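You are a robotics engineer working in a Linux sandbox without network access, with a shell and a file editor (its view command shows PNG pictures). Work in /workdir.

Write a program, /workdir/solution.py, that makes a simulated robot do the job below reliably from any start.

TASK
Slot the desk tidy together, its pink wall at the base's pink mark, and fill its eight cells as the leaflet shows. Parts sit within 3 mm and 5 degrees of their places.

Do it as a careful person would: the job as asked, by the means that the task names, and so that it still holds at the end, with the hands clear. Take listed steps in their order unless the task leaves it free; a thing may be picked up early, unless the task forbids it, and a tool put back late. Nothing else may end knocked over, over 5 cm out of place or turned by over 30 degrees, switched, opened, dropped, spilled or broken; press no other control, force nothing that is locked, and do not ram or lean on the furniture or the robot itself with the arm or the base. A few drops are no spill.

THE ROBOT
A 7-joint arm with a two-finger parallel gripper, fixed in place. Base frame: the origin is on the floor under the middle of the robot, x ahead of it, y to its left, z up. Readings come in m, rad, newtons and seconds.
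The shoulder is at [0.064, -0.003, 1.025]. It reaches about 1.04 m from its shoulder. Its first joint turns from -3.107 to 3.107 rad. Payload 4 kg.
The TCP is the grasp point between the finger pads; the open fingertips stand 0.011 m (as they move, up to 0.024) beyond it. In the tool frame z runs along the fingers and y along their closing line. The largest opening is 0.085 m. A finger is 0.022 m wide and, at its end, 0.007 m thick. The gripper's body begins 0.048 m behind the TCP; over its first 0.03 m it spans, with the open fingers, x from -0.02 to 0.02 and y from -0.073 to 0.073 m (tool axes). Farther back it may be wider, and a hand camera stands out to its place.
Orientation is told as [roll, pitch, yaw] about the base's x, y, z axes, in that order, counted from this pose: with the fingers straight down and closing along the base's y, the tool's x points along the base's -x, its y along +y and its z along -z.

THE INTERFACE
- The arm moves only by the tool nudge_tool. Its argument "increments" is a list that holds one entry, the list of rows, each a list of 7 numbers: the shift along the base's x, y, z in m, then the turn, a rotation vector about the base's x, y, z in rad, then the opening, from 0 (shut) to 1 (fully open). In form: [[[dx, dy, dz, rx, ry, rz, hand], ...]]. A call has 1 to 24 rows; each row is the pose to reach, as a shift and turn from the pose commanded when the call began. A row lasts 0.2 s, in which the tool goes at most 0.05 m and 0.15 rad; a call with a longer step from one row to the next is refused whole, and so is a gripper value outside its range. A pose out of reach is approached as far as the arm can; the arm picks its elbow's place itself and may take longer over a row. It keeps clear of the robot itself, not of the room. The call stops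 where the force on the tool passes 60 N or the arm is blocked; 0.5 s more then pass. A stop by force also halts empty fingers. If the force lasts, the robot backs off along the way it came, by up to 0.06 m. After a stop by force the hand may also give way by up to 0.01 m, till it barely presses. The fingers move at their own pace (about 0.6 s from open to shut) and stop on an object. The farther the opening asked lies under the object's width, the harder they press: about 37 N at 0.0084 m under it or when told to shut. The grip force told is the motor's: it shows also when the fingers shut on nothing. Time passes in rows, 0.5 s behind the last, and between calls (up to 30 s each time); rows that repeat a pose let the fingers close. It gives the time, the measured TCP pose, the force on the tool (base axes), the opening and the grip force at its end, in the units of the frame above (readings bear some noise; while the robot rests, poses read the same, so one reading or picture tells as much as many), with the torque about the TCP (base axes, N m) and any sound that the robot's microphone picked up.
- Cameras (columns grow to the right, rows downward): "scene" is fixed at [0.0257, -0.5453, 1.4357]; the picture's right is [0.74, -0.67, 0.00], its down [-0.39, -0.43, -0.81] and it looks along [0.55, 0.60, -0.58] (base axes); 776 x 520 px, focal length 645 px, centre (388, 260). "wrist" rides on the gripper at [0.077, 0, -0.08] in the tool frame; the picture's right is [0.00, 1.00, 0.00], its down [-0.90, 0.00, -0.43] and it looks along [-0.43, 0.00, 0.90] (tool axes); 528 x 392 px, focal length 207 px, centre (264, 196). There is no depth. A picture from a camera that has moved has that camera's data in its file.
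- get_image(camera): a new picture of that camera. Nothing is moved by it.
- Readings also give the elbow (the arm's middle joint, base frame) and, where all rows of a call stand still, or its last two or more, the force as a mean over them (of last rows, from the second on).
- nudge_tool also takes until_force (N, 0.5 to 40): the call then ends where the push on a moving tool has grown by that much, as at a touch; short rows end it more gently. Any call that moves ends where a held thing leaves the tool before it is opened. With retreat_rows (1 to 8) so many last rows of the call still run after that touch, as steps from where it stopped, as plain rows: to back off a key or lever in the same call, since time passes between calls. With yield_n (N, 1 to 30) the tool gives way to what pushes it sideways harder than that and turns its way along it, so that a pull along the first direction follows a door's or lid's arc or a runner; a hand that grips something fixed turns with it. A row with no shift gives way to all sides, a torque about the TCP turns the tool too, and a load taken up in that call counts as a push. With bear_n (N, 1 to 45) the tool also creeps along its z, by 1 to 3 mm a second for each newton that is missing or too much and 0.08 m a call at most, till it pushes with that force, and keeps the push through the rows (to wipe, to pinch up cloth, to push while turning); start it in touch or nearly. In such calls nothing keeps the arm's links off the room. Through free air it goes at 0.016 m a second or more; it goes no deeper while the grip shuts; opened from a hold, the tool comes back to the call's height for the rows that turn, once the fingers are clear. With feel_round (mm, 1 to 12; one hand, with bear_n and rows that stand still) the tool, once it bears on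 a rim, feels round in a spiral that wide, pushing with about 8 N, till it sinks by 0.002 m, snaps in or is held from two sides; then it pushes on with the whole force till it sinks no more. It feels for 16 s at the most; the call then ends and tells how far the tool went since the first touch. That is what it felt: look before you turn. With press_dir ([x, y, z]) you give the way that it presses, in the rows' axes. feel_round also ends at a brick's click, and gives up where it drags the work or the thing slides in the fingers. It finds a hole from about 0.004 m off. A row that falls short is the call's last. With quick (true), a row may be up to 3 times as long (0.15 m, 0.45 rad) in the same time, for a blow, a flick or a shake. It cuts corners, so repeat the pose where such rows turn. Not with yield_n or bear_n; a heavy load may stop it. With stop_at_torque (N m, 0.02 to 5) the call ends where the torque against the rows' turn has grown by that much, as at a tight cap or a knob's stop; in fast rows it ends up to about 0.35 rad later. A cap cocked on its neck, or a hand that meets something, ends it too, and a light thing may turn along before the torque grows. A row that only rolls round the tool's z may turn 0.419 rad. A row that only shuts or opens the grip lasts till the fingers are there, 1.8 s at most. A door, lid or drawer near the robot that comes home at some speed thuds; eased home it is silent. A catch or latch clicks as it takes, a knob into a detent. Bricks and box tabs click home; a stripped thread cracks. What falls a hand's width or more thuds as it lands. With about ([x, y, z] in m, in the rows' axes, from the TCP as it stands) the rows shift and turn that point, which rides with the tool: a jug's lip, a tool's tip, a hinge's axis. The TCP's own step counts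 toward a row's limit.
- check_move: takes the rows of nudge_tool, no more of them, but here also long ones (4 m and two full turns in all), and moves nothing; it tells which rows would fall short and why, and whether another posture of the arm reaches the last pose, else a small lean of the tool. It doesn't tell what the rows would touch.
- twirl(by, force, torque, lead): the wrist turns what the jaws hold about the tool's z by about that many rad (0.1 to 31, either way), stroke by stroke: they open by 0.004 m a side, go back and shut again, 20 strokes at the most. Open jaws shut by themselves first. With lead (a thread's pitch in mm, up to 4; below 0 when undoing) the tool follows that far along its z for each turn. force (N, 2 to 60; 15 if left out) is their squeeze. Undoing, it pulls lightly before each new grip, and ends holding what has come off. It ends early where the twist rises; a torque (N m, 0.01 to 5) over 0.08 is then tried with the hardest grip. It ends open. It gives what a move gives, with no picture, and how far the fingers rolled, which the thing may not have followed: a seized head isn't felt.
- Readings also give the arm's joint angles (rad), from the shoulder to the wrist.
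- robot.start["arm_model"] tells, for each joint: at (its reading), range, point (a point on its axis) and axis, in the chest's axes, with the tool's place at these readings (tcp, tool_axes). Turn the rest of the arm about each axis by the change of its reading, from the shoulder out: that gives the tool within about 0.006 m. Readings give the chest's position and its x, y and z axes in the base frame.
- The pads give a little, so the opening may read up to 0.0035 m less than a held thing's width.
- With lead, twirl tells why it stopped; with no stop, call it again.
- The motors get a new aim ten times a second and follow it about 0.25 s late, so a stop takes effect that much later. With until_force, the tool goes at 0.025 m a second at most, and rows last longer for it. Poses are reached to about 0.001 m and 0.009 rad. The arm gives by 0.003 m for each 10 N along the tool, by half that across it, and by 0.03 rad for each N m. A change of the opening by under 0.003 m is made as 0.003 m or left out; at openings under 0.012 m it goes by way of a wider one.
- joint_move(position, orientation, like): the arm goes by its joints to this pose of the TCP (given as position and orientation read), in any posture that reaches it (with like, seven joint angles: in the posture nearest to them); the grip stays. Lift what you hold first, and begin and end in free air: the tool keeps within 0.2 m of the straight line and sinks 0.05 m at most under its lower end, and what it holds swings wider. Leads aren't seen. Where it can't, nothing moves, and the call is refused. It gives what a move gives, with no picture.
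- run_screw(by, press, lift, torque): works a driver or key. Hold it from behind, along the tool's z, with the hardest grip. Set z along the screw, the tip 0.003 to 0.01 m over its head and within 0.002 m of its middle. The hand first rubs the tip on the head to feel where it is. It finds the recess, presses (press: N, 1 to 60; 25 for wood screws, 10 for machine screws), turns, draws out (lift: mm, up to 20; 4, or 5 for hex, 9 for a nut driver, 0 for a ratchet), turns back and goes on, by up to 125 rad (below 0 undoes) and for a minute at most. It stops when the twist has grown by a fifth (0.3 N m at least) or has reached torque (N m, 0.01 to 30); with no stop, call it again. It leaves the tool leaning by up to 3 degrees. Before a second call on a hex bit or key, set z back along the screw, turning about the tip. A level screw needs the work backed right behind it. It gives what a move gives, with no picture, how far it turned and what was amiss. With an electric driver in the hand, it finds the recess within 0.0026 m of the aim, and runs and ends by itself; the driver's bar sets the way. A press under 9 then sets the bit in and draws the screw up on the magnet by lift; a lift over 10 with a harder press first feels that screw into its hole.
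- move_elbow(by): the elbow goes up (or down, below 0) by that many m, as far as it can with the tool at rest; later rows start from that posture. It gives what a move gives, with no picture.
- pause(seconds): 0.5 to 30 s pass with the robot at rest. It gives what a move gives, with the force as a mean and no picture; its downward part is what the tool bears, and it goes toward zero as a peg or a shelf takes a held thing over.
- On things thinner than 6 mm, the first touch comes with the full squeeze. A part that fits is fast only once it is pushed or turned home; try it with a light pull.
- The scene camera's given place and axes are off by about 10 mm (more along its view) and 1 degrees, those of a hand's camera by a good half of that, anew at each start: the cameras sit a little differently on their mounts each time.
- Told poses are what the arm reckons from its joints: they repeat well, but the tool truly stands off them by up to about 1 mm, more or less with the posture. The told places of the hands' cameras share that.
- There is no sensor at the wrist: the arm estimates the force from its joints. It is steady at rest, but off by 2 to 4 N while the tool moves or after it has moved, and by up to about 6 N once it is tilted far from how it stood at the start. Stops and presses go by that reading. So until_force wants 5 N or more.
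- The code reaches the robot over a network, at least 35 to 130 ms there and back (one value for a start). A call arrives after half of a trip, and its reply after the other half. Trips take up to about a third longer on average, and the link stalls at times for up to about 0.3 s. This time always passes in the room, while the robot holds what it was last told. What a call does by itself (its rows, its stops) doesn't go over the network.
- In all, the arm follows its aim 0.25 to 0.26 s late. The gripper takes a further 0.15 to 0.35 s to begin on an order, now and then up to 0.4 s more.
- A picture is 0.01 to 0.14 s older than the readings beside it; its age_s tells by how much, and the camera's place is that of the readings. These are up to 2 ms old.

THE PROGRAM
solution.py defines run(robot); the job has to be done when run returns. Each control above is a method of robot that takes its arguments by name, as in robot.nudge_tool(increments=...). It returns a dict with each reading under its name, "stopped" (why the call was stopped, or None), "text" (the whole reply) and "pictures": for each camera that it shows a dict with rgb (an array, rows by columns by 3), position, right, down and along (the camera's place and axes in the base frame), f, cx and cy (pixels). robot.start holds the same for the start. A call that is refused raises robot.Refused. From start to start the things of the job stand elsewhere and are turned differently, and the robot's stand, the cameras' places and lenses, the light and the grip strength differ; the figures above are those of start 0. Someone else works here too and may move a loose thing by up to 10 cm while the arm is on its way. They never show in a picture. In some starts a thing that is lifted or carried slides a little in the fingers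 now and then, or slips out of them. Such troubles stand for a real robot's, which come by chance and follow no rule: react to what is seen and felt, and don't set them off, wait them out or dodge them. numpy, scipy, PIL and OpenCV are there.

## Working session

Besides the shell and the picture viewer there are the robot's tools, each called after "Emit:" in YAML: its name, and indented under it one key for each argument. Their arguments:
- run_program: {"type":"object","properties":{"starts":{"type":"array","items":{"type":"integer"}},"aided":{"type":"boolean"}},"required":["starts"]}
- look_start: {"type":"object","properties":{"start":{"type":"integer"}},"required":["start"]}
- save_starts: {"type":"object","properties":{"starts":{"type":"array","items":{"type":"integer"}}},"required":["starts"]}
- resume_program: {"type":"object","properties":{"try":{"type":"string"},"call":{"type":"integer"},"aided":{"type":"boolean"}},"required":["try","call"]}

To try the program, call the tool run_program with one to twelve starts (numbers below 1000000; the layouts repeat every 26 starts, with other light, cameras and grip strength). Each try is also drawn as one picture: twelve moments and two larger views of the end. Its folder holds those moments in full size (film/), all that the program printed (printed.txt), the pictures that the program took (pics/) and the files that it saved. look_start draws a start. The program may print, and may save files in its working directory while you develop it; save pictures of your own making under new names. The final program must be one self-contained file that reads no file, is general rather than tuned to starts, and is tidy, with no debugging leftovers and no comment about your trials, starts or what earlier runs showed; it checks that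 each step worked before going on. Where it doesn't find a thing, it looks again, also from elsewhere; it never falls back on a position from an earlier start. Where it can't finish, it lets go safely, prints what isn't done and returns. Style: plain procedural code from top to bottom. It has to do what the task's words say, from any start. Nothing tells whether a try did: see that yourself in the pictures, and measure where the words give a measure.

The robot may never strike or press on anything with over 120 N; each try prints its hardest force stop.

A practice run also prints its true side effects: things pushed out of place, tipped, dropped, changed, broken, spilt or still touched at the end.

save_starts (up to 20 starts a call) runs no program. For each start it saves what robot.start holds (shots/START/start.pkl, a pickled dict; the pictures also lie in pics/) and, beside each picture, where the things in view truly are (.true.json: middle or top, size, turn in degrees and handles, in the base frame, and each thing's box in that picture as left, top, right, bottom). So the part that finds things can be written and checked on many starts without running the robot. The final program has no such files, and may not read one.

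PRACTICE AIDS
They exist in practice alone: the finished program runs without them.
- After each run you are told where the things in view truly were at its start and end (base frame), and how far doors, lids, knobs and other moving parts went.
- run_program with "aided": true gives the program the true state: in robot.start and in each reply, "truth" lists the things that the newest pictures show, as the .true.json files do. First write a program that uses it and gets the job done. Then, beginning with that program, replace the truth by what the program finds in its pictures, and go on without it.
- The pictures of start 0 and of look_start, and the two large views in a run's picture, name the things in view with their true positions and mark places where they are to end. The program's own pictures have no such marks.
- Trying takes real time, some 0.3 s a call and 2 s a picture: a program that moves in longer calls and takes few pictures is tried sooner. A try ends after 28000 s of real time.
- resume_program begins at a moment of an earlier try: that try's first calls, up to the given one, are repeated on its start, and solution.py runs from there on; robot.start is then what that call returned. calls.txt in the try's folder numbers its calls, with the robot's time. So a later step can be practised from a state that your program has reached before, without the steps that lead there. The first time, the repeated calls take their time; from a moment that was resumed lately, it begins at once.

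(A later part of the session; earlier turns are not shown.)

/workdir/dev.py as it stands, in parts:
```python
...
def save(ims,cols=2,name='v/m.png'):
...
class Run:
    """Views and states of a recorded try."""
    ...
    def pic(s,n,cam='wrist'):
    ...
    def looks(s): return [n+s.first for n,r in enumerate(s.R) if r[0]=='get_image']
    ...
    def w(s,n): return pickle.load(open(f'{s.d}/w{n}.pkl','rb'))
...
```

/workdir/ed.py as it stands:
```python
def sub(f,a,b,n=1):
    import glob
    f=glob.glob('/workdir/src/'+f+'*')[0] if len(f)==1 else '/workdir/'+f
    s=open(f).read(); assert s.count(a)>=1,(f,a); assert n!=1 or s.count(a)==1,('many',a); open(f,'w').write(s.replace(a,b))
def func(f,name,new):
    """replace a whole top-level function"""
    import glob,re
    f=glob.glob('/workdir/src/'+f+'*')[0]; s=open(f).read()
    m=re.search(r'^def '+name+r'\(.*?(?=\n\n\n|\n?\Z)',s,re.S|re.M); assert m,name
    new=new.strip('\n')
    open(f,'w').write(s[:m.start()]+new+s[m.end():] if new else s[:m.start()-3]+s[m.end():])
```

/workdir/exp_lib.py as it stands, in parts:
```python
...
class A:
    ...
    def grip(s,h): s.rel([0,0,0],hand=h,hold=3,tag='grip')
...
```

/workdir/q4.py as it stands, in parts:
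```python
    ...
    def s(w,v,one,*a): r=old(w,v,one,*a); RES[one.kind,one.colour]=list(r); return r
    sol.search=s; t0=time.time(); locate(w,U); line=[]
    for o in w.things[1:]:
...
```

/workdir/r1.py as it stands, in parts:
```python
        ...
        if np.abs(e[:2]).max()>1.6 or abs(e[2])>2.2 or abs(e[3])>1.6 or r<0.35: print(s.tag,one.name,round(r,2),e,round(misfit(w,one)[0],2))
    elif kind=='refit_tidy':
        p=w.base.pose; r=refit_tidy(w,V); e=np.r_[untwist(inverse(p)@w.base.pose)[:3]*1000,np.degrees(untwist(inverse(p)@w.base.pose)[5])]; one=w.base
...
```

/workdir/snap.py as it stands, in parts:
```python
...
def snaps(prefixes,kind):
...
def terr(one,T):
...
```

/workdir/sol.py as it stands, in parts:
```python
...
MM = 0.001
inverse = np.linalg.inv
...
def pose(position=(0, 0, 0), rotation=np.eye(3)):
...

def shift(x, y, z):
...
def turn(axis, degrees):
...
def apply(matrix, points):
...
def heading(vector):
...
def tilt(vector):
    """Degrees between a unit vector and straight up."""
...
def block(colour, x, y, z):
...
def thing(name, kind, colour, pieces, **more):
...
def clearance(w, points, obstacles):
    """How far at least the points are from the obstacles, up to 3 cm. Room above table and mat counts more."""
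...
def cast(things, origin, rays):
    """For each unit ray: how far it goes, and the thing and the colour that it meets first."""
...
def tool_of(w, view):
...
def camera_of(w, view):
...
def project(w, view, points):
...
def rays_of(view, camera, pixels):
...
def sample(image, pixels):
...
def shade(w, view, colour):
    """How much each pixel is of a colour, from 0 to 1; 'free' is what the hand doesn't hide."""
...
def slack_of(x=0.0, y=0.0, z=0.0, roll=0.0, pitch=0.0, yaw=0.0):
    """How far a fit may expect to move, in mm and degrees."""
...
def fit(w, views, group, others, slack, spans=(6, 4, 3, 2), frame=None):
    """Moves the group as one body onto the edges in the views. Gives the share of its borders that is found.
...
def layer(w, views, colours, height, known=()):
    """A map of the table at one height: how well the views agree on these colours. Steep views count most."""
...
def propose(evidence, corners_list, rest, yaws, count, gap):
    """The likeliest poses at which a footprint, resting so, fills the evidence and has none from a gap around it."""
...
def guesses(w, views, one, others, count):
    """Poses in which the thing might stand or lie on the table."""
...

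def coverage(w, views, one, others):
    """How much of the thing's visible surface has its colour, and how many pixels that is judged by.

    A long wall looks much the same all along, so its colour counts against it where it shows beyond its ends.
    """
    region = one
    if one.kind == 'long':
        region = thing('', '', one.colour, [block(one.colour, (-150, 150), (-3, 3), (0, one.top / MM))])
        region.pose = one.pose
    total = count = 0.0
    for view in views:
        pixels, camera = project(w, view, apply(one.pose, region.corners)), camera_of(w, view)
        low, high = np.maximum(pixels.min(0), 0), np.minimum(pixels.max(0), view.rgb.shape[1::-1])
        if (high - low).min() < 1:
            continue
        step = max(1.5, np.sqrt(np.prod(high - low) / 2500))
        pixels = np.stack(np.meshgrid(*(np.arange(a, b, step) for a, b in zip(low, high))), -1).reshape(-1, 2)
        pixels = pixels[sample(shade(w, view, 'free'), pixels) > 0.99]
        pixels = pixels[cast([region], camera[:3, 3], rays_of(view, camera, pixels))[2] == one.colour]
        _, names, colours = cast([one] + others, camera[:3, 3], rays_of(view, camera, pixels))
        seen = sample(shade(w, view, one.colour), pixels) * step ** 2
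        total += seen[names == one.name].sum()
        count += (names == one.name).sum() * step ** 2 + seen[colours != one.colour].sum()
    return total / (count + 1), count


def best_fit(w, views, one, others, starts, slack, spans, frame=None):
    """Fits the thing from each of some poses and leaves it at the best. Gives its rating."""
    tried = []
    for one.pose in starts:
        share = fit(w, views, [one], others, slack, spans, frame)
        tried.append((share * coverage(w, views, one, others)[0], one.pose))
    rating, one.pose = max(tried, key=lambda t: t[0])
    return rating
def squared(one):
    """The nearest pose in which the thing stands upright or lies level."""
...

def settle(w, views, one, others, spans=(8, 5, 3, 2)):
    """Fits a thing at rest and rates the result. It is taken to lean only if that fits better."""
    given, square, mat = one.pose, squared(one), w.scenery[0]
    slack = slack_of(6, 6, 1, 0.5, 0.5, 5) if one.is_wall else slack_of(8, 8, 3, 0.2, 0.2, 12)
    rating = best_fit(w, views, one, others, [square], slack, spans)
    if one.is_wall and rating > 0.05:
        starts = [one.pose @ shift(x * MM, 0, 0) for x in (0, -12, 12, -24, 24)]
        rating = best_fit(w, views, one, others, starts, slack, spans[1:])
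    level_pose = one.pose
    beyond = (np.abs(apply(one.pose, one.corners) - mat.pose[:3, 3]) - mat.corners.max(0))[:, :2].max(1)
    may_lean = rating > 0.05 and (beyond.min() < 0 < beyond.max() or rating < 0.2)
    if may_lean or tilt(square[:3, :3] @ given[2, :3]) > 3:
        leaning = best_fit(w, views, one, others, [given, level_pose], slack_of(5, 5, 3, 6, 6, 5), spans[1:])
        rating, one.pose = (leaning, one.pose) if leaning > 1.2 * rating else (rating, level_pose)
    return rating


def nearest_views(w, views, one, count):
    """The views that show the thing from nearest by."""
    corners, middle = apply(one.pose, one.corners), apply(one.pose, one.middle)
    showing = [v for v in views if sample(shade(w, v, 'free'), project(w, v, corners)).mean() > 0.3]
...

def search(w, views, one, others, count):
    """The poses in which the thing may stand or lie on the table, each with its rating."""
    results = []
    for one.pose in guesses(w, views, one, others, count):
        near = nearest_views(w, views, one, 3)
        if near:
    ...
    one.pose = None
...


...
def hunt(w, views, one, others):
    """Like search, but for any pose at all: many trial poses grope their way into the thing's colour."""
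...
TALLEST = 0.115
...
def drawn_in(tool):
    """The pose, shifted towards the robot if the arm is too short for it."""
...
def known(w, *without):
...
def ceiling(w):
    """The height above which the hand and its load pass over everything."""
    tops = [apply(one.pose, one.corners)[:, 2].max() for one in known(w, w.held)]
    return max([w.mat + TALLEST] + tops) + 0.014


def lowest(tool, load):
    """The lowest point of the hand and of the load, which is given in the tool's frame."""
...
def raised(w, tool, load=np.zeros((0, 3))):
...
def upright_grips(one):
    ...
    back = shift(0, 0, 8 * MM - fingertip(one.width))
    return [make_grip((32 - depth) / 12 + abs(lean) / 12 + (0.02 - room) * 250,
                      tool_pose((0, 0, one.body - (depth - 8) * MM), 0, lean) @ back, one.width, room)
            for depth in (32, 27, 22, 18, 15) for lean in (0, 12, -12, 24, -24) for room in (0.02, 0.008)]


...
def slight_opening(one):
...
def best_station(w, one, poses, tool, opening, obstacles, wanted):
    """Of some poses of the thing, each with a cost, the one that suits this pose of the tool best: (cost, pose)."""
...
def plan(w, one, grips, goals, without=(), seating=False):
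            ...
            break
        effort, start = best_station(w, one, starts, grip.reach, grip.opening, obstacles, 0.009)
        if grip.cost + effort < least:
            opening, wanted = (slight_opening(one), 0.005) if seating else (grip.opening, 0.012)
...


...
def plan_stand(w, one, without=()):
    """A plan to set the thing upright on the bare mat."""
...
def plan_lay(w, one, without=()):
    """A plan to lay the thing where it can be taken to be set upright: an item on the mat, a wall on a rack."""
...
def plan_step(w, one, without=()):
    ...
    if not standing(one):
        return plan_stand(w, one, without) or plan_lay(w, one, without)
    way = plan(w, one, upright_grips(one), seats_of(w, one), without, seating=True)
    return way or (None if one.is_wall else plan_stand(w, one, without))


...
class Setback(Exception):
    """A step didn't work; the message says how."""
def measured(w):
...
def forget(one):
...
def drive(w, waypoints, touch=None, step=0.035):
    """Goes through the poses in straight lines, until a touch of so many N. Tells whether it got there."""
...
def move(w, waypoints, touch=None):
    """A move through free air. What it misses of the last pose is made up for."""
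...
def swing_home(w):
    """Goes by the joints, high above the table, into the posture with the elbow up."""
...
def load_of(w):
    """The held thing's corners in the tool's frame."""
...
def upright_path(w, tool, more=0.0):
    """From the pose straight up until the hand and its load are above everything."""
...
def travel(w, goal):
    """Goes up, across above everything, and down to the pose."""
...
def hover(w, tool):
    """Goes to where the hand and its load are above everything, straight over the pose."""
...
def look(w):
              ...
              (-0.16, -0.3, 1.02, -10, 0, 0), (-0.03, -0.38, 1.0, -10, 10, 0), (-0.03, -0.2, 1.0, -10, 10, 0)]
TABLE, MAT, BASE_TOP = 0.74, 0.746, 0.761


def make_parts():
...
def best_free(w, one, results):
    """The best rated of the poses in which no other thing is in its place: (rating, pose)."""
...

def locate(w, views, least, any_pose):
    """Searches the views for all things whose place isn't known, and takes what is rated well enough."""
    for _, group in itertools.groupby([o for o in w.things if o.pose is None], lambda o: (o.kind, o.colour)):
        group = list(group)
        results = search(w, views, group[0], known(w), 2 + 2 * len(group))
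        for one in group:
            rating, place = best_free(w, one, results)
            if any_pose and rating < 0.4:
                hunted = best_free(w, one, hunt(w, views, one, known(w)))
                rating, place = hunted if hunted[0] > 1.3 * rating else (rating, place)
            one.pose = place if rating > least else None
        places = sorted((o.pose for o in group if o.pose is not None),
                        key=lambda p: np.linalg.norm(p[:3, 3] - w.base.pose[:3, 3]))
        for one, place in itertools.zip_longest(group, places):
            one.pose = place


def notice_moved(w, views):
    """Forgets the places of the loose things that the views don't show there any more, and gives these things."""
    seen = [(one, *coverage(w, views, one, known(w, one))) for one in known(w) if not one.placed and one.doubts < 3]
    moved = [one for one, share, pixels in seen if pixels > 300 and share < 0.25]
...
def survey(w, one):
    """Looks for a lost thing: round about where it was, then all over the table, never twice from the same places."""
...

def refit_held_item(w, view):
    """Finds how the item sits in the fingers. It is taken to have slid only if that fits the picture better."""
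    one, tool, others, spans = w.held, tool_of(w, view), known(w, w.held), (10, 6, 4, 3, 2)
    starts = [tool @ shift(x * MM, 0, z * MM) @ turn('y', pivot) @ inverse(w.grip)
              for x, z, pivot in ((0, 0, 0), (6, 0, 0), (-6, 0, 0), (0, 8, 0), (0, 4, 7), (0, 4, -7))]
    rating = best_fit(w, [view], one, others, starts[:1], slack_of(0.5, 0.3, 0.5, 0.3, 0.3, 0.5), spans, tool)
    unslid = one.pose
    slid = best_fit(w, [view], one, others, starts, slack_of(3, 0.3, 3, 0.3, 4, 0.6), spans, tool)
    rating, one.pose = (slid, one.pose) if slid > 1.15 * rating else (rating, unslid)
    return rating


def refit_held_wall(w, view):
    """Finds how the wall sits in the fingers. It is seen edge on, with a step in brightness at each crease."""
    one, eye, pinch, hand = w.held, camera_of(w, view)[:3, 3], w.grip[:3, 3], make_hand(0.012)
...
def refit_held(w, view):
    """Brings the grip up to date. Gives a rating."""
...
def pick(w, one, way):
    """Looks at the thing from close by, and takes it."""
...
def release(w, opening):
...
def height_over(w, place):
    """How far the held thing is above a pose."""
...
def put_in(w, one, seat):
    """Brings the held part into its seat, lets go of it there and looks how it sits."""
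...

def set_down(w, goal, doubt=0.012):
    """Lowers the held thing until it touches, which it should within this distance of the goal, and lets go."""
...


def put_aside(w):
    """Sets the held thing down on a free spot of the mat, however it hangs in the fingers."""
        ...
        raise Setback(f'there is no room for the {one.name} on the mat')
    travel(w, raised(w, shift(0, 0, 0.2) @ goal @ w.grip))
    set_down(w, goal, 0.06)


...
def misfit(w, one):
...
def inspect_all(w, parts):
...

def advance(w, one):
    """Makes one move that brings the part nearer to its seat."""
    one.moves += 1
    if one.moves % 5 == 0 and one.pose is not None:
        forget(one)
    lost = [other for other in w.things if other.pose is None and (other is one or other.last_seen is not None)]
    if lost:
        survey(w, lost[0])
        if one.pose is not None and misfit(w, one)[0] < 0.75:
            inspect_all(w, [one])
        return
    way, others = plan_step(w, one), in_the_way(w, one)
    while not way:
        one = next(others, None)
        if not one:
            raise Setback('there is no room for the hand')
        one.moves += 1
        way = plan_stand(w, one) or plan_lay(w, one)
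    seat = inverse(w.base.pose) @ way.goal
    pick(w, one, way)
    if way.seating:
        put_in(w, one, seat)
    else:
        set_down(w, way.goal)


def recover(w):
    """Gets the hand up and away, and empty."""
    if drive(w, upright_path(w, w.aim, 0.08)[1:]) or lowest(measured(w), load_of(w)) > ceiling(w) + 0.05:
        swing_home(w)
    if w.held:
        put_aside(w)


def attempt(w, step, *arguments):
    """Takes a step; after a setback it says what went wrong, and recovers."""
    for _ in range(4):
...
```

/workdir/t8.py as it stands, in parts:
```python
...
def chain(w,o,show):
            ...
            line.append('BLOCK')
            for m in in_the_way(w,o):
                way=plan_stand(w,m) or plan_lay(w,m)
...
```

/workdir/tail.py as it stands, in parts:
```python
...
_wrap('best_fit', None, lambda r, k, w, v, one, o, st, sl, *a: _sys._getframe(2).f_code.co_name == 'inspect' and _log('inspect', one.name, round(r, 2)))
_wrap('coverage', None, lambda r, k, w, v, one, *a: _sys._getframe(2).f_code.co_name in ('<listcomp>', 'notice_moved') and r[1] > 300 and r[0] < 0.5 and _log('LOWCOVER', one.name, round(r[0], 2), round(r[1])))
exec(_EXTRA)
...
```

```bash
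cd /workdir && cat > e2.py <<'E'
from ed import *
func('b','settle','''
def settle(w, views, one, others, spans=(8, 5, 3, 2)):
    """Fits a thing at rest and rates the result. It is taken to lean only if that fits better."""
    given, square, mat = one.pose, squared(one), w.scenery[0]
    slack = slack_of(6, 6, 1, 0.5, 0.5, 5) if one.is_wall else slack_of(8, 8, 3, 0.2, 0.2, 12)
    rating = best_fit(w, views, one, others, [square], slack, spans)
    if one.is_wall and rating > 0.05:
        starts = [one.pose @ shift(x * MM, 0, 0) for x in (0, -12, 12, -24, 24, -44, 44)]
        rating = best_fit(w, views, one, others, starts, slack, spans[1:])
    elif 0.1 < rating < 0.45:
        starts = [shift(x * MM, y * MM, 0) @ one.pose for x, y in ((0, 0), (6, 0), (-6, 0), (0, 6), (0, -6))]
        rating = best_fit(w, views, one, others, starts + [square], slack, (4, 3, 2))
    level_pose = one.pose
    beyond = (np.abs(apply(one.pose, one.corners) - mat.pose[:3, 3]) - mat.corners.max(0))[:, :2].max(1)
    may_lean = rating > 0.05 and (beyond.min() < 0 < beyond.max() or rating < 0.2)
    if may_lean or tilt(square[:3, :3] @ given[2, :3]) > 3:
        leaning = best_fit(w, views, one, others, [given, level_pose], slack_of(5, 5, 3, 6, 6, 5), spans[1:])
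        rating, one.pose = (leaning, one.pose) if leaning > 1.2 * rating else (rating, level_pose)
    return rating
''')
func('b','coverage','''
def coverage(w, views, one, others):
    """How much of the thing's visible surface has its colour, and how many pixels that is judged by.

    A long wall looks much the same all along, so its colour counts against it where it shows beyond its ends.
    White tells little where the white table is behind it.
    """
    region, mat = one, w.scenery[0]
    if one.kind == 'long':
        region = thing('', '', one.colour, [block(one.colour, (-150, 150), (-3, 3), (0, one.top / MM))])
        region.pose = one.pose
    total = count = 0.0
    for view in views:
        pixels, camera = project(w, view, apply(one.pose, region.corners)), camera_of(w, view)
        low, high = np.maximum(pixels.min(0), 0), np.minimum(pixels.max(0), view.rgb.shape[1::-1])
        if (high - low).min() < 1:
            continue
        step, eye = max(1.5, np.sqrt(np.prod(high - low) / 2500)), camera[:3, 3]
        pixels = np.stack(np.meshgrid(*(np.arange(a, b, step) for a, b in zip(low, high))), -1).reshape(-1, 2)
        pixels = pixels[sample(shade(w, view, 'free'), pixels) > 0.99]
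        pixels = pixels[cast([region], eye, rays_of(view, camera, pixels))[2] == one.colour]
        rays = rays_of(view, camera, pixels)
        _, names, colours = cast([one] + others, eye, rays)
        seen, weight = sample(shade(w, view, one.colour), pixels), np.full(len(pixels), step ** 2)
        if one.colour == 'white':
            behind = eye + rays * (w.mat - eye[2]) / rays[:, 2:] - mat.pose[:3, 3]
            off_mat = (np.abs(behind) > mat.corners.max(0) - 0.004)[:, :2].any(1)
            seen[off_mat] *= 0.5
            weight[off_mat] *= 0.15
        total += (seen * weight)[names == one.name].sum()
        count += weight[names == one.name].sum() + (seen * weight)[colours != one.colour].sum()
    return total / (count + 1), count
''')
sub('b','''def search(w, views, one, others, count):
    """The poses in which the thing may stand or lie on the table, each with its rating."""
    results = []
    for one.pose in guesses(w, views, one, others, count):''','''def search(w, views, one, others, starts):
    """The poses in which the thing may rest near these, each with its rating."""
    results = []
    for one.pose in starts:''')
func('e','locate','''
def locate(w, views, least, any_pose):
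    """Searches the views for all things whose place isn't known, and takes what is rated well enough."""
    for _, group in itertools.groupby([o for o in w.things if o.pose is None], lambda o: (o.kind, o.colour)):
        group = list(group)
        starts = guesses(w, views, group[0], known(w), 2 + 2 * len(group))
        results = search(w, views, group[0], known(w), starts + [w.base.pose @ o.seat for o in group if o.moves])
        for one in group:
            rating, place = best_free(w, one, results)
            if any_pose and rating < 0.4:
                hunted = best_free(w, one, hunt(w, views, one, known(w)))
                rating, place = hunted if hunted[0] > 1.3 * rating else (rating, place)
            one.pose = place if rating > least else None
            if not any_pose and one.pose is None:
                one.last_seen = w.base.pose if place is None else place
        places = sorted((o.pose for o in group if o.pose is not None),
                        key=lambda p: np.linalg.norm(p[:3, 3] - w.base.pose[:3, 3]))
        for one, place in itertools.zip_longest(group, places):
            one.pose = place
''')
func('e','refit_tidy','''
def move_tidy(w, place):
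    """Takes the base, with all that is on it, to be at this pose."""
    motion = place @ inverse(w.base.pose)
    for one in w.things:
        if one.placed:
            one.pose = motion @ one.pose


def refit_tidy(w, views, spans=(8, 5, 3, 2)):
    """Follows the base and the parts on it, which may have been pushed a little. Gives the share of borders found."""
    frame = [one for one in w.things if one.placed and one.kind not in ('box', 'tube')]
    copies = [SimpleNamespace(**vars(one)) for one in frame]
    share = fit(w, views, copies, known(w, *frame), slack_of(3, 3, 0.1, yaw=1.5), spans, w.base.pose)
    if share > TIDY_SEEN:
        move_tidy(w, copies[0].pose)
    return share


def refind_tidy(w, views):
    """Follows the base and the parts on it however far they have been pushed, by the long walls if there are any."""
    before, walls = w.base.pose, [one for one in w.things if one.placed and one.kind == 'long']
    marks = [apply(one.seat, one.corners) for one in walls] or [p.corners for p in w.base.pieces[1:]]
    evidence = layer(w, views, [one.colour for one in walls] or ('hole', 'pink'), before[2, 3] + 0.03 * bool(walls))
    yaws, tried = heading(before[:, 0]) + np.arange(-45, 46, 3), []
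    for guess in [before] + propose(evidence, marks, shift(0, 0, before[2, 3]), yaws, 4, 0.004):
        move_tidy(w, guess)
        tried.append((refit_tidy(w, views, (12, 8, 5, 3, 2, 2)), w.base.pose))
    share, place = max(tried, key=lambda t: t[0])
    move_tidy(w, place if share > TIDY_SEEN else before)
''')
sub('e',"TABLE, MAT, BASE_TOP = 0.74, 0.746, 0.761\n","TABLE, MAT, BASE_TOP = 0.74, 0.746, 0.761\nTIDY_SEEN = 0.4\n")
func('e','refit_held_item','''
def refit_held_item(w, view):
    """Finds how the item sits in the fingers. It is taken to have slid only as far as that fits the picture better."""
    one, tool, best = w.held, tool_of(w, view), (0.0, 0.0, None)
    for favour, slack, slides in (
            (1.5, slack_of(0.5, 0.3, 0.5, 0.3, 0.3, 0.5), [(0, 0, 0)]),
            (1.3, slack_of(0.7, 0.3, 3, 0.3, 0.4, 0.6), [(0, 0, 0), (0, 5, 0), (0, 10, 0)]),
            (1.0, slack_of(3, 0.3, 3, 0.3, 4, 0.6), [(0, 0, 0), (6, 0, 0), (-6, 0, 0), (0, 4, 7), (0, 4, -7)])):
        starts = [tool @ shift(x * MM, 0, z * MM) @ turn('y', pivot) @ inverse(w.grip) for x, z, pivot in slides]
        rating = best_fit(w, [view], one, known(w, one), starts, slack, (10, 6, 4, 3, 2), tool)
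        best = max((favour * rating, rating, one.pose), best, key=lambda b: b[0])
    _, rating, one.pose = best
    return rating
''')
func('c','in_the_way','''
def plan_aside(w, one, without=()):
    return plan_stand(w, one, without) or plan_lay(w, one, without)


def in_the_way(w, one, planner):
    """The fewest loose items without which the planner finds a way, the nearest first."""
    loose = [o for o in known(w, one) if not o.is_wall and not o.placed]
    loose = sorted(loose, key=lambda o: clearance(w, apply(o.pose, o.middle)[None], [one])
                   + 0.1 * np.linalg.norm(o.pose[:3, 3] - one.pose[:3, 3]))[:5]
    single = [other for other in loose[:4] if planner(w, one, [other])]
    if single or not planner(w, one, loose):
        return single
    for other in loose[::-1]:
        rest = [o for o in loose if o is not other]
        loose = rest if planner(w, one, rest) else loose
    return loose


def plan_clearing(w, one, planner, depth=2):
    """A plan for the thing, or else one to clear an item out of the hand's way: (thing, plan or None)."""
    way = planner(w, one)
    for other in in_the_way(w, one, planner) if depth and not way else []:
        cleared = plan_clearing(w, other, plan_aside, depth - 1)
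        if cleared[1]:
            return cleared
    return one, way
''')
sub('c','''        return plan_stand(w, one, without) or plan_lay(w, one, without)
    way = plan''','''        return plan_aside(w, one, without)
    way = plan''')
sub('c','''    return max([w.mat + TALLEST] + tops) + 0.014''','''    may_swing = w.held and w.held.is_wall and abs(w.grip[0, 3]) > 0.01
    return max([w.mat + TALLEST] + tops) + (0.074 if may_swing else 0.014)''')
sub('c','''    """The height above which the hand and its load pass over everything."""''','''    """The height above which the hand and its load pass over everything, even if a wall swings down in the grip."""''')
sub('c',"for room in (0.02, 0.008)]","for room in (0.02, 0.008, 0.005)]")
sub('c','''        effort, start = best_station(w, one, starts, grip.reach, grip.opening, obstacles, 0.009)
''','''        wanted = 0.009 if grip.opening > slight_opening(one) else 0.004
        effort, start = best_station(w, one, starts, grip.reach, grip.opening, obstacles, wanted)
''')
sub('c',"+ abs(lean) / 12 + (0.02 - room) * 250,","+ abs(lean) / 12 + cost,")
sub('c',"for depth in (32, 27, 22, 18, 15) for lean in (0, 12, -12, 24, -24) for room in (0.02, 0.008, 0.005)]","for depth in (32, 27, 22, 18, 15) for lean in (0, 12, -12, 24, -24)\n            for room, cost in ((0.02, 0), (0.008, 3), (0.005, 8))]")
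func('f','line_up','''
def check_held(w):
    """Looks how the held thing sits in the fingers, and gives the view."""
    view = look(w)
    if refit_held(w, view) < 0.15:
        raise Setback(f'the {w.held.name} has shifted in the fingers')
    return view


def line_up(w, *goals):
    """Brings the held part over the tidy and to some poses in the base's frame, with a look before each."""
    hover(w, w.base.pose @ goals[0] @ w.grip)
    for goal in goals:
        if refit_tidy(w, [check_held(w)]) < TIDY_SEEN:
            raise Setback('the tidy is not where it was')
        move(w, [drawn_in(w.base.pose @ goal @ w.grip)], touch=9)
''')
func('f','set_down','''
def lower(w, goal):
    """Lowers the held thing from above a pose until it touches. Gives how far it stays above that pose."""
    hover(w, goal @ w.grip)
    drive(w, upright_path(w, shift(0, 0, -0.008) @ goal @ w.grip)[::-1], touch=7, step=0.005)
    return height_over(w, goal)


def set_down(w, one, goal):
    """Sets the held thing down in this pose."""
    hover(w, goal @ w.grip)
    if w.way.grip.width == one.width:
        check_held(w)
    if lower(w, goal) > 0.012:
        raise Setback(f'something is in the way of the {one.name}')
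    release(w, w.way.grip.opening)
    one.pose = goal
''')
sub('f','''    travel(w, raised(w, shift(0, 0, 0.2) @ goal @ w.grip))
    set_down(w, goal, 0.06)''','''    lower(w, goal)
    release(w, w.way.grip.opening)
    forget(one)''')
func('f','advance','''
def advance(w, one):
    """Makes one move that brings the part nearer to its seat."""
    one.moves += 1
    if one.moves % 5 == 0 and one.pose is not None:
        forget(one)
    lost = [other for other in w.things if other.pose is None and (other is one or other.last_seen is not None)]
    if lost:
        survey(w, lost[0])
        if one.pose is not None and misfit(w, one)[0] < 0.75:
            inspect_all(w, [one])
        return
    moved, way = plan_clearing(w, one, plan_step)
    if not way:
        if misfit(w, one)[0] < 1.5:
            inspect_all(w, [one])
        if not one.placed:
            raise Setback(f'there is no room to take the {one.name}')
    elif way.seating:
        seat = inverse(w.base.pose) @ way.goal
        pick(w, one, way)
        put_in(w, one, seat)
    else:
        pick(w, moved, way)
        set_down(w, moved, way.goal)
''')
func('f','recover','''
def recover(w):
    """Gets the hand up and away, looks what has been pushed, and sets down what is held."""
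    if drive(w, upright_path(w, w.aim, 0.08)[1:]) or lowest(measured(w), load_of(w)) > ceiling(w) + 0.05:
        swing_home(w)
    if w.base.placed:
        refind_tidy(w, [look(w)])
    if w.held:
        put_aside(w)
''')
E
python e2.py; sed -i 's/            for m in in_the_way(w,o):/            m,way=plan_clearing(w,o,plan_step)/; /way=plan_stand(w,m) or plan_lay(w,m)/d; /                if way: break/d' t8.py; sed -i 's/locate(w,U);/locate(w,U,0.2,False);/' q4.py; sed -i "s/^_wrap('put_aside'.*/&\n_wrap('refind_tidy', lambda w, *a: w.base.pose, lambda r, k, w, *a: _log('refind', _six(inverse(k) @ w.base.pose)[[0, 1, 2, 5]]))/" tail.py; (python t8.py $(seq 0 16) $(seq 18 25) > o1.txt 2>&1 &) ; sleep 3; for k in refit_held refit_loose; do echo == $k; python r1.py $k; done > o2.txt 2>&1; cat o2.txt
```

```text
== refit_held
022/0:363 black box 0.69 [-2.35  0.22 -2.9  -0.76] [ 0.12  0.11  0.13  0.04 -0.06  0.03]
022/0:382 red pot 0.35 [-1.65  0.79 -1.68 -1.81] [ 0.03 -0.05  0.02 -0.02  0.    0.  ]
022/0:431 teal stick 0.56 [-1.91 -0.81 -1.99  0.1 ] [ 0.41  0.11  0.65  0.04 -0.03  0.  ]
022/0:582 teal stick 0.58 [-1.51 -0.15 -2.3  -0.91] [-0.06  0.05  0.12  0.01  0.05 -0.  ]
022/4:295 black box 0.61 [-1.77 -0.53 -3.2   1.08] [ 7.32  0.08 -1.1   0.03 -1.1   0.06]
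022/4:297 black box 0.68 [-1.71  0.51 -2.91 -0.76] [ 0.09 -0.01 -0.07 -0.   -0.03  0.01]
022/4:371 yellow pot 0.47 [-0.7  -0.27 -3.1   0.06] [-0.15 -0.01  0.2  -0.   -0.01 -0.  ]
orange box     6 rating [0.61 0.62] mean [-0.28 -0.62 -0.96  0.14] rms [0.57 0.92 1.24 0.49]
green bottle   4 rating [0.5  0.55] mean [ 0.03 -0.04 -1.08  0.34] rms [0.24 0.28 1.22 0.54]
purple tube    4 rating [0.62 0.63] mean [-0.39 -0.28 -1.44  0.29] rms [0.66 0.63 1.44 0.3 ]
blue box       6 rating [0.62 0.7 ] mean [-0.08 -0.59 -1.22  0.23] rms [0.44 0.79 1.28 0.25]
black box      4 rating [0.49 0.65] mean [-1.74  0.29 -2.9  -0.27] rms [1.81 0.42 2.63 0.77]
red pot        5 rating [0.32 0.35] mean [-0.01 -0.44 -1.68  0.18] rms [0.96 0.92 1.52 0.91]
yellow pot     7 rating [0.39 0.47] mean [-0.52 -0.27 -1.25  0.06] rms [0.62 0.33 1.58 0.7 ]
teal stick     16 rating [0.51 0.58] mean [-0.92 -0.26 -1.61  0.18] rms [0.99 0.62 1.6  0.57]
21.837238073349
== refit_loose
022/0:374 red pot 0.44 [-0.93  1.03 -2.68  0.01]
022/0:427 teal stick 0.59 [-1.59 -0.31 -2.8   0.03]
022/4:291 black box 0.65 [-0.83  0.58 -2.94  0.01]
022/4:308 red pot 0.46 [-0.47  0.21 -2.85  0.01]
022/7:238 cross wall 5 0.14 [-161.36  -35.4   -14.04    0.01]
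022/7:298 cross wall 5 0.15 [-161.52  -64.11  -14.55    0.04]
022/7:300 cross wall 5 0.14 [-161.96  -62.99  -14.63    0.19]
022/7:347 cross wall 5 0.15 [-161.63  -32.4   -14.17    0.01]
022/7:423 cross wall 5 0.22 [-161.46  -91.69  -14.45    0.  ]
orange box     8 rating [0.54 0.74] mean [-0.81 -0.44 -1.48  0.01] rms [0.77 0.83 1.51 0.01]
pink wall      8 rating [0.66 0.85] mean [-0.37  0.03  0.86  0.04] rms [0.62 0.63 0.95 0.08]
yellow wall    8 rating [0.61 0.72] mean [-0.47 -0.05  0.55  0.04] rms [0.63 0.89 0.69 0.05]
teal wall      8 rating [0.63 0.72] mean [-0.6   0.32  0.5   0.04] rms [0.7  0.83 0.53 0.05]
cross          52 rating [0.14 0.82] mean [-0.33  0.16  0.97  0.03] rms [1.61 1.74 1.97 0.05]
green bottle   4 rating [0.4  0.47] mean [-0.24  0.39 -0.95  0.01] rms [0.25 0.47 0.95 0.02]
purple tube    4 rating [0.47 0.5 ] mean [-0.86 -0.2  -1.95  0.03] rms [1.03 0.22 1.94 0.04]
blue box       9 rating [0.71 0.74] mean [-0.72  0.22 -1.24  0.01] rms [0.82 0.37 1.53 0.01]
black box      4 rating [0.37 0.57] mean [-0.89  0.59 -1.93  0.01] rms [0.84 0.6  2.19 0.01]
red pot        6 rating [0.44 0.54] mean [-0.61  0.17 -2.16  0.01] rms [0.75 0.62 2.08 0.58]
yellow pot     10 rating [0.41 0.54] mean [ 0.51  0.18 -0.86  0.99] rms [0.76 0.38 0.93 0.78]
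teal stick     32 rating [0.44 0.54] mean [-0.57  0.04 -1.47  0.02] rms [0.97 0.34 1.65 0.35]
22.504499197006226
```

```bash
cd /workdir && cat > r3.py <<'E'
from snap import *
for s in snaps(['022'],'locate'):
    w=s.w; V=s.get(); miss=[o for o in w.things if o.pose is None]; t0=time.time()
    log=[]; osr,oh=sol.search,sol.hunt
    def mk(f,nm):
        def g(w,v,one,*a):
            r=f(w,v,one,*a); q=[]
            for rt,p in sorted(r,key=lambda x:-x[0])[:3]:
                one.pose=p; q.append(f"{rt:.2f}@{np.linalg.norm(terr(one,s.T)[:3]):.0f}")
            one.pose=None; log.append(nm+' '+' '.join(q)); return r
        return g
    sol.search,sol.hunt=mk(osr,'S'),mk(oh,'H')
    locate(w,V,s.a[0],True); sol.search,sol.hunt=osr,oh
    print(s.tag,len(V),[(o.name,None if o.pose is None else terr(o,s.T)) for o in miss],log,round(time.time()-t0),flush=True)
E
python r3.py; cat o1.txt | cut -c1-400
```

```text
022/0:182 4 [('cross wall 3', array([ 0.19, -0.12,  0.92,  0.04]))] ['S 0.70@1 0.70@1 0.31@15'] 2
022/0:454 4 [('yellow pot', array([-0.49,  0.19, -0.78,  0.01]))] ['S 0.49@1 0.49@1 0.04@22'] 1
022/0:508 4 [('yellow pot', array([-0.44,  0.42, -0.65,  0.01]))] ['S 0.47@1 0.46@1 0.04@295'] 1
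022/0:562 4 [('yellow pot', array([-0.46,  0.25, -0.71,  0.  ]))] ['S 0.53@1 0.05@315 0.04@347'] 1
022/0:604 4 [('teal stick', None)] ['S 0.03@949 0.01@946 0.00@946', 'H 0.06@947 0.04@937 0.01@943'] 1
022/0:616 10 [('teal stick', None)] ['S 0.01@925 0.01@928 0.01@905', 'H 0.05@1006 0.05@1028 0.02@1014'] 3
022/0:626 4 [('yellow pot', array([-0.27,  0.15, -0.74,  0.01])), ('teal stick', None)] ['S 0.43@1 0.34@3 0.07@37', 'S 0.02@931 0.02@899 0.02@932', 'H 0.03@923 0.01@1027 0.01@1031'] 4
022/4:339 6 [('yellow pot', array([ 1.81, -0.29,  0.51,  1.01]))] ['S 0.27@2 0.15@9 0.08@28', 'H 0.12@19 0.10@22 0.10@28'] 3
022/7:223 4 [('cross wall 5', array([-0.6 , -0.85,  0.56,  0.02]))] ['S 0.53@1 0.23@1 0.19@164'] 2
022/7:235 10 [('cross wall 5', array([-0.6 , -0.85,  0.56,  0.02]))] ['S 0.53@1 0.23@1 0.17@170'] 2
022/7:248 3 [('cross wall 5', None)] ['S 0.00@133 0.00@47 0.00@134', 'H 0.10@109 0.03@94 0.02@74'] 2
022/7:260 9 [('cross wall 5', array([-0.6 , -1.22,  0.07,  0.15]))] ['S 0.38@1 0.37@1 0.26@1', 'H 0.26@52 0.24@55 0.22@56'] 5
022/7:268 3 [('cross wall 5', None)] ['S 0.01@123 0.00@46 0.00@147', 'H 0.27@52 0.23@71 0.13@60'] 2
022/7:280 9 [('cross wall 5', array([-0.66, -1.38,  0.04,  0.17]))] ['S 0.38@2 0.28@1 0.18@78', 'H 0.37@6 0.25@46 0.20@54'] 6
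022/7:295 4 [('cross wall 5', array([-0.43, -0.87,  0.6 ,  0.07]))] ['S 0.47@1 0.47@1 0.20@1'] 3
022/7:310 3 [('cross wall 5', None)] ['S 0.01@114 0.00@109 0.00@46', 'H 0.18@83 0.18@68 0.12@88'] 2
022/7:322 9 [('cross wall 5', array([ 0.08, -1.27,  0.2 ,  0.13]))] ['S 0.38@1 0.24@2 0.15@305', 'H 0.35@46 0.27@78 0.26@52'] 4
022/7:332 4 [('cross wall 5', array([-0.73, -0.82,  0.37,  0.11]))] ['S 0.48@1 0.24@164 0.22@1'] 2
022/7:344 10 [('cross wall 5', array([-0.73, -0.82,  0.37,  0.11]))] ['S 0.48@1 0.22@1 0.16@179'] 2
022/7:357 3 [('cross wall 5', array([-45.54,  21.64,   6.18,  71.93]))] ['S 0.00@47 0.00@161 0.00@136', 'H 0.37@51 0.19@78 0.18@85'] 2
022/7:369 9 [('cross wall 5', array([-0.98, -0.92,  0.01,  0.13]))] ['S 0.44@1 0.44@1 0.28@2'] 2
022/7:386 4 [('cross wall 5', array([-0.5 , -0.98,  0.99,  0.09]))] ['S 0.50@1 0.50@1 0.27@1'] 2
022/7:397 4 [('cross wall 5', None)] ['S 0.01@218 0.01@239 0.01@240', 'H 0.22@53 0.19@64 0.16@58'] 3
022/7:409 10 [('cross wall 5', array([-0.57, -1.31,  0.1 ,  0.32]))] ['S 0.42@1 0.30@1 0.15@173'] 3
022/7:433 3 [('cross wall 5', None)] ['S 0.01@77 0.01@76 0.00@46', 'H 0.28@85 0.18@75 0.17@93'] 2
022/7:445 9 [('cross wall 5', array([-0.41, -1.11,  0.39,  0.14]))] ['S 0.43@1 0.27@47 0.17@311'] 2
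022/7:467 4 [('cross wall 5', None)] ['S 0.22@165 0.20@165 0.19@166', 'H 0.07@279 0.07@290 0.02@272'] 4
0 11 [5, 4, 6] BLOCK orange>>[-3,9,L12 o56 s50/30 c22/30.0][-0.12, 0.23] pink w[0,-5,L15 o26 s90/90 c6/18.3] yellow[0,-4,L30 o26 s90/90 c6/23.5] teal w[-24,5,L50 o26 s90/90 c22/10.0] X[21,11,L0 o26 s0/0 c10/5.8] X[21,11,L0 o26 s0/0 c10/5.8] X[21,11,L0 o26 s0/0 c10/5.8] X[21,11,L10 o26 s0/0 c9/6.9] X[21,11,L10 o26 s0/0 c9/6.9] green [0,25,L0 o56 s-14/10 c30/5.4] orange[0,9,L0 o56 s30/90 c29/4.6] pu
1 11 [5, 4, 6] yellow>>[12,17,L55 o56 s9/180 c10/21.1][-0.12, 0.27] yellow[-3,-5,L12 o56 s35/50 c30/2.3]
2 7 [5, 4, 6] 
3 7 [5, 4, 6] 
4 17 [5, 4, 6] yellow>>[10,25,L90 o56 s1/0 c20/20.4][-0.07, 0.37] yellow>>[8,19,L55 o56 s0/180 c9/15.3][-0.08, 0.37] yellow[-3,-5,L12 o56 s55/50 c30/2.3] teal s>>[10,29,L90 o53 s-1/0 c15/15.9][-0.06, 0.39] teal s>>[12,20,L55 o53 s0/-90 c13/22.8][-0.08, 0.39] teal s[0,-1,L0 o53 s55/40 c30/3.4]
5 9 [4, 4, 6] green >>[10,62,L105 o56 s3/-120 c8/14.1][-0.11, -0.4] green >>[8,54,L55 o56 s-120/-180 c9/30.0][-0.1, -0.38] green [0,25,L0 o56 s-45/10 c30/5.4]
6 7 [5, 4, 6] orange>>[-14,16,L75 o56 s167/-90 c24/8.0][0.12, -0.03] orange>>[12,27,L55 o56 s90/90 c7/10.9][-0.13, -0.36] orange[0,9,L0 o56 s0/90 c27/4.6]
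7 12 [5, 4, 6] blue b>>[-10,47,L90 o56 s-73/-90 c20/20.4][-0.09, -0.29] blue b>>[7,26,L45 o56 s90/120 c8/18.5][-0.09, -0.28] blue b[0,-1,L0 o56 s-60/90 c30/8.6] red po>>[10,28,L105 o56 s-7/-90 c14/14.1][-0.06, -0.32] red po>>[8,19,L55 o56 s-90/-150 c9/15.3][-0.09, -0.31] red po[-3,-8,L12 o56 s-10/-50 c30/2.9]
8 11 [5, 4, 6] red po>>[10,28,L105 o56 s-4/-90 c14/14.1][-0.06, -0.31] red po>>[8,19,L55 o56 s-90/-150 c9/15.3][-0.09, -0.31] red po[-3,-8,L12 o56 s10/-50 c30/2.9]
9 9 [5, 4, 6] orange>>[8,29,L55 o56 s-32/180 c9/30.0][-0.12, 0.34] orange[0,9,L0 o56 s90/90 c30/4.6] teal s>>[12,20,L55 o53 s-1/180 c12/30.0][-0.12, 0.2] teal s[0,-1,L0 o53 s40/40 c30/3.4]
10 6 [5, 4, 6] 
11 6 [5, 4, 6] 
12 11 [5, 4, 6] orange>>[10,35,L90 o56 s-13/-120 c19/20.4][-0.1, -0.39] orange>>[8,29,L55 o56 s-120/90 c9/13.1][-0.07, -0.37] orange[0,9,L0 o56 s0/90 c30/4.6] blue b>>[10,33,L90 o56 s11/30 c20/20.4][-0.06, -0.32] blue b>>[8,27,L55 o56 s30/-180 c9/20.6][-0.07, -0.35] blue b[0,-1,L0 o56 s0/-90 c30/8.6]
```

```bash
cd /workdir && cat q9.py | head -50; grep -a -n "held\|SETBACK\|ASIDE" runs/022_start2/log.txt | tail -8 | cut -c1-170;  grep -a "held\|SETBACK\|ASIDE" runs/022_start7/log.txt | sed -n '22,34p' | cut -c1-170
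```

```text
from dev import *
from q8 import D,creases
X,Z,P=(g.ravel() for g in np.meshgrid(np.arange(-3.5,3.6,.25),np.arange(-2,10,.33),np.arange(-7,7.1,.25)))
def est(w,view,one,grip,floor=0.05):
    tool=tool_of(w,view); one.pose=tool@inverse(grip); cam=camera_of(w,view)
    pts=creases(one); hand=make_hand(0.012); hand.pose=tool
    world=apply(one.pose,pts); reach=np.linalg.norm(world-cam[:3,3],axis=1)
    pts=pts[cast([one,hand],cam[:3,3],unit(world-cam[:3,3]))[0]>reach-0.001]
    g=np.linalg.norm(cv2.Sobel(cv2.blur(np.log(shade(w,view,'rgb')+40),(5,1)),-1,0,1,ksize=1),axis=2)
    g=(g/(cv2.dilate(g,np.ones((5,1)))+floor))**2
    r=pts-grip[:3,3]; c,s=np.cos(np.radians(P))[:,None],np.sin(np.radians(P))[:,None]
    m=grip[:3,3]+np.stack([c*r[:,0]+s*r[:,2]+X[:,None]*MM,0*c+r[:,1],c*r[:,2]-s*r[:,0]-Z[:,None]*MM],-1)
    px=project(w,view,apply(one.pose,m)); sc=sample(g,px)
    a=6*sc.sum(1)-0.5*((X/0.8)**2+(Z/0.6)**2+(P/0.25)**2); b=6*sc.sum(1)-0.5*((X/1.)**2+((Z-4.5)/1.5)**2+(P/3)**2)
    return [(q.max(),X[q.argmax()],Z[q.argmax()],P[q.argmax()],sc[q.argmax()]) for q in (a,b)]
last=None
for d in D:
    w,v=d['w'],d['view']; one=w.held; a,b=est(w,v,one,d['grip'])
    tr=(apply(inverse(one.pose),np.array(d['t']['centre']))-one.middle)*1000; slid=tr[2]<-2.8
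    key=(d['s'],one.name)
    if key!=last: print(f"\n{d['s']} {one.name[:3]}{one.name[-1]} n{len(a[4])}",end=' '); last=key
    print(f"{b[0]-a[0]:+.0f}"+(f"[SLID {b[1]:.1f} {b[2]:.1f} {b[3]:.1f}]" if slid else f"/{a[4].mean():.1f}"),end=' ')
214: 224   held 0.07 [ 0. -0.  0.  0.  0.  0.] err[ -0.3 -23.7  44.1] tilt 0.2/49 yaw 90.0/0.0
217: 225   SETBACK something is in the way of the cross wall 5
219: 227  ASIDE
220: 230   held 0.1 [ 0. -0.  0.  0.  0.  0.] err[ -0.5 -23.4  47. ] tilt 0.1/47 yaw 90.0/0.0
223: 231   SETBACK something is in the way of the cross wall 5
225: 233  ASIDE
226: 236   held 0.03 [ 0. -0.  0.  0.  0.  0.] err[  0.5 -24.   47.7] tilt 0.1/46 yaw 90.3/0.0
229: 237   SETBACK something is in the way of the cross wall 5
 170   held 0.53 [ 0.2 -0.  -0.4 -0.  -0.2  0. ] err[-0.7 -0.4  0.1] tilt 0.4/0 yaw -0.2/-90.0
 189   held 0.71 [-0.3 -0.  -0.4 -0.  -0.2  0. ] err[-0.4 -0.6  0.7] tilt 0.2/0 yaw -0.2/-90.0
 191   held 0.46 [ 0.   0.  -0.2  0.   0.3  0. ] err[ 0.6 -0.8  0.2] tilt 0.1/0 yaw -0.2/-90.0
 193   held 0.55 [-0.2  0.   0.1  0.   0.3  0. ] err[-0.1 -1.1 -0.2] tilt 0.3/0 yaw -0.2/-90.0
 211    STOP stopped in row 7: the held thing left the tool; the commanded pose is now the measured one
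 211    SETBACK the cross wall 5 slipped out of the fingers
 238   SETBACK the cross wall 5 is not where it was
 283   SETBACK the cross wall 5 is not where it was
 300   SETBACK the cross wall 5 is not where it was
 347   SETBACK the cross wall 5 is not where it was
 374   SETBACK the cross wall 5 is not where it was
 418  held 0.67 [ 0.3  0.3 -0.4  0.3 -0.  -0.1] err[-0.  -0.4  0. ] tilt 90.3/90 yaw -131.5/-62.0
 423   SETBACK the cross wall 5 is not where it was
```

```bash
cd /workdir && sed -n 196,216p runs/022_start2/log.txt | cut -c1-170; tail -n +14 o1.txt | cut -c1-300 | grep -a "BLOCK\|FAIL\|LOOP"; cat > r4.py <<'E'
from dev import *
r=Run('runs/022_start2'); L=[n for n in r.looks() if 195<n<232]; print(L)
save([cv2.resize(r.pic(n)['rgb'][60:392,130:400],None,fx=1.6,fy=1.6) for n in L[-8:]],4)
E
python r4.py
```

```text
 206   held 0.04 [ 0. -0.  0.  0.  0.  0.] err[  0.1 -24.5  38.3] tilt 0.1/51 yaw 90.2/0.0
 207    STOP stopped in row 5: the force on the tool changed by as much as was asked; the commanded pose now lies on the row's line, as far along as the tool got
 207   drive False touch 7 miss [ 0.9  0.3 80. ] [-0.1 -0.1 -0. ] F [-0.8 -1.1 -0.5] w 0.006
 207   SETBACK something is in the way of the cross wall 5
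 207 RECOVER
 209  ASIDE
 212   held 0.09 [ 0. -0.  0.  0.  0.  0.] err[  0.4 -25.2  44.5] tilt 0.4/51 yaw 89.9/0.0
 213    STOP stopped in row 3: the force on the tool changed by as much as was asked; the commanded pose now lies on the row's line, as far along as the tool got
 213   drive False touch 7 miss [ 0.3 -0.1 84.7] [0.2 0.3 0.2] F [-0.8  0.3  0. ] w 0.006
 213   SETBACK something is in the way of the cross wall 5
 213 RECOVER
 215  ASIDE
 218   held 0.09 [ 0. -0.  0.  0.  0.  0.] err[  0.1 -23.7  43.5] tilt 0.3/50 yaw 90.1/0.0
 219    STOP stopped in row 4: the force on the tool changed by as much as was asked; the commanded pose now lies on the row's line, as far along as the tool got
 219   drive False touch 7 miss [ 0.3  0.3 84.2] [-0.1  0.3  0.1] F [-0.2  0.7 -0.7] w 0.006
 219   SETBACK something is in the way of the cross wall 5
 219 RECOVER
 221  ASIDE
 224   held 0.07 [ 0. -0.  0.  0.  0.  0.] err[ -0.3 -23.7  44.1] tilt 0.2/49 yaw 90.0/0.0
 225    STOP stopped in row 4: the force on the tool changed by as much as was asked; the commanded pose now lies on the row's line, as far along as the tool got
 225   drive False touch 7 miss [-0.1  0.2 84.1] [ 0.  -0.1  0.2] F [-1.8  0.   1. ] w 0.006
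[200, 206, 212, 218, 224, 230]
```

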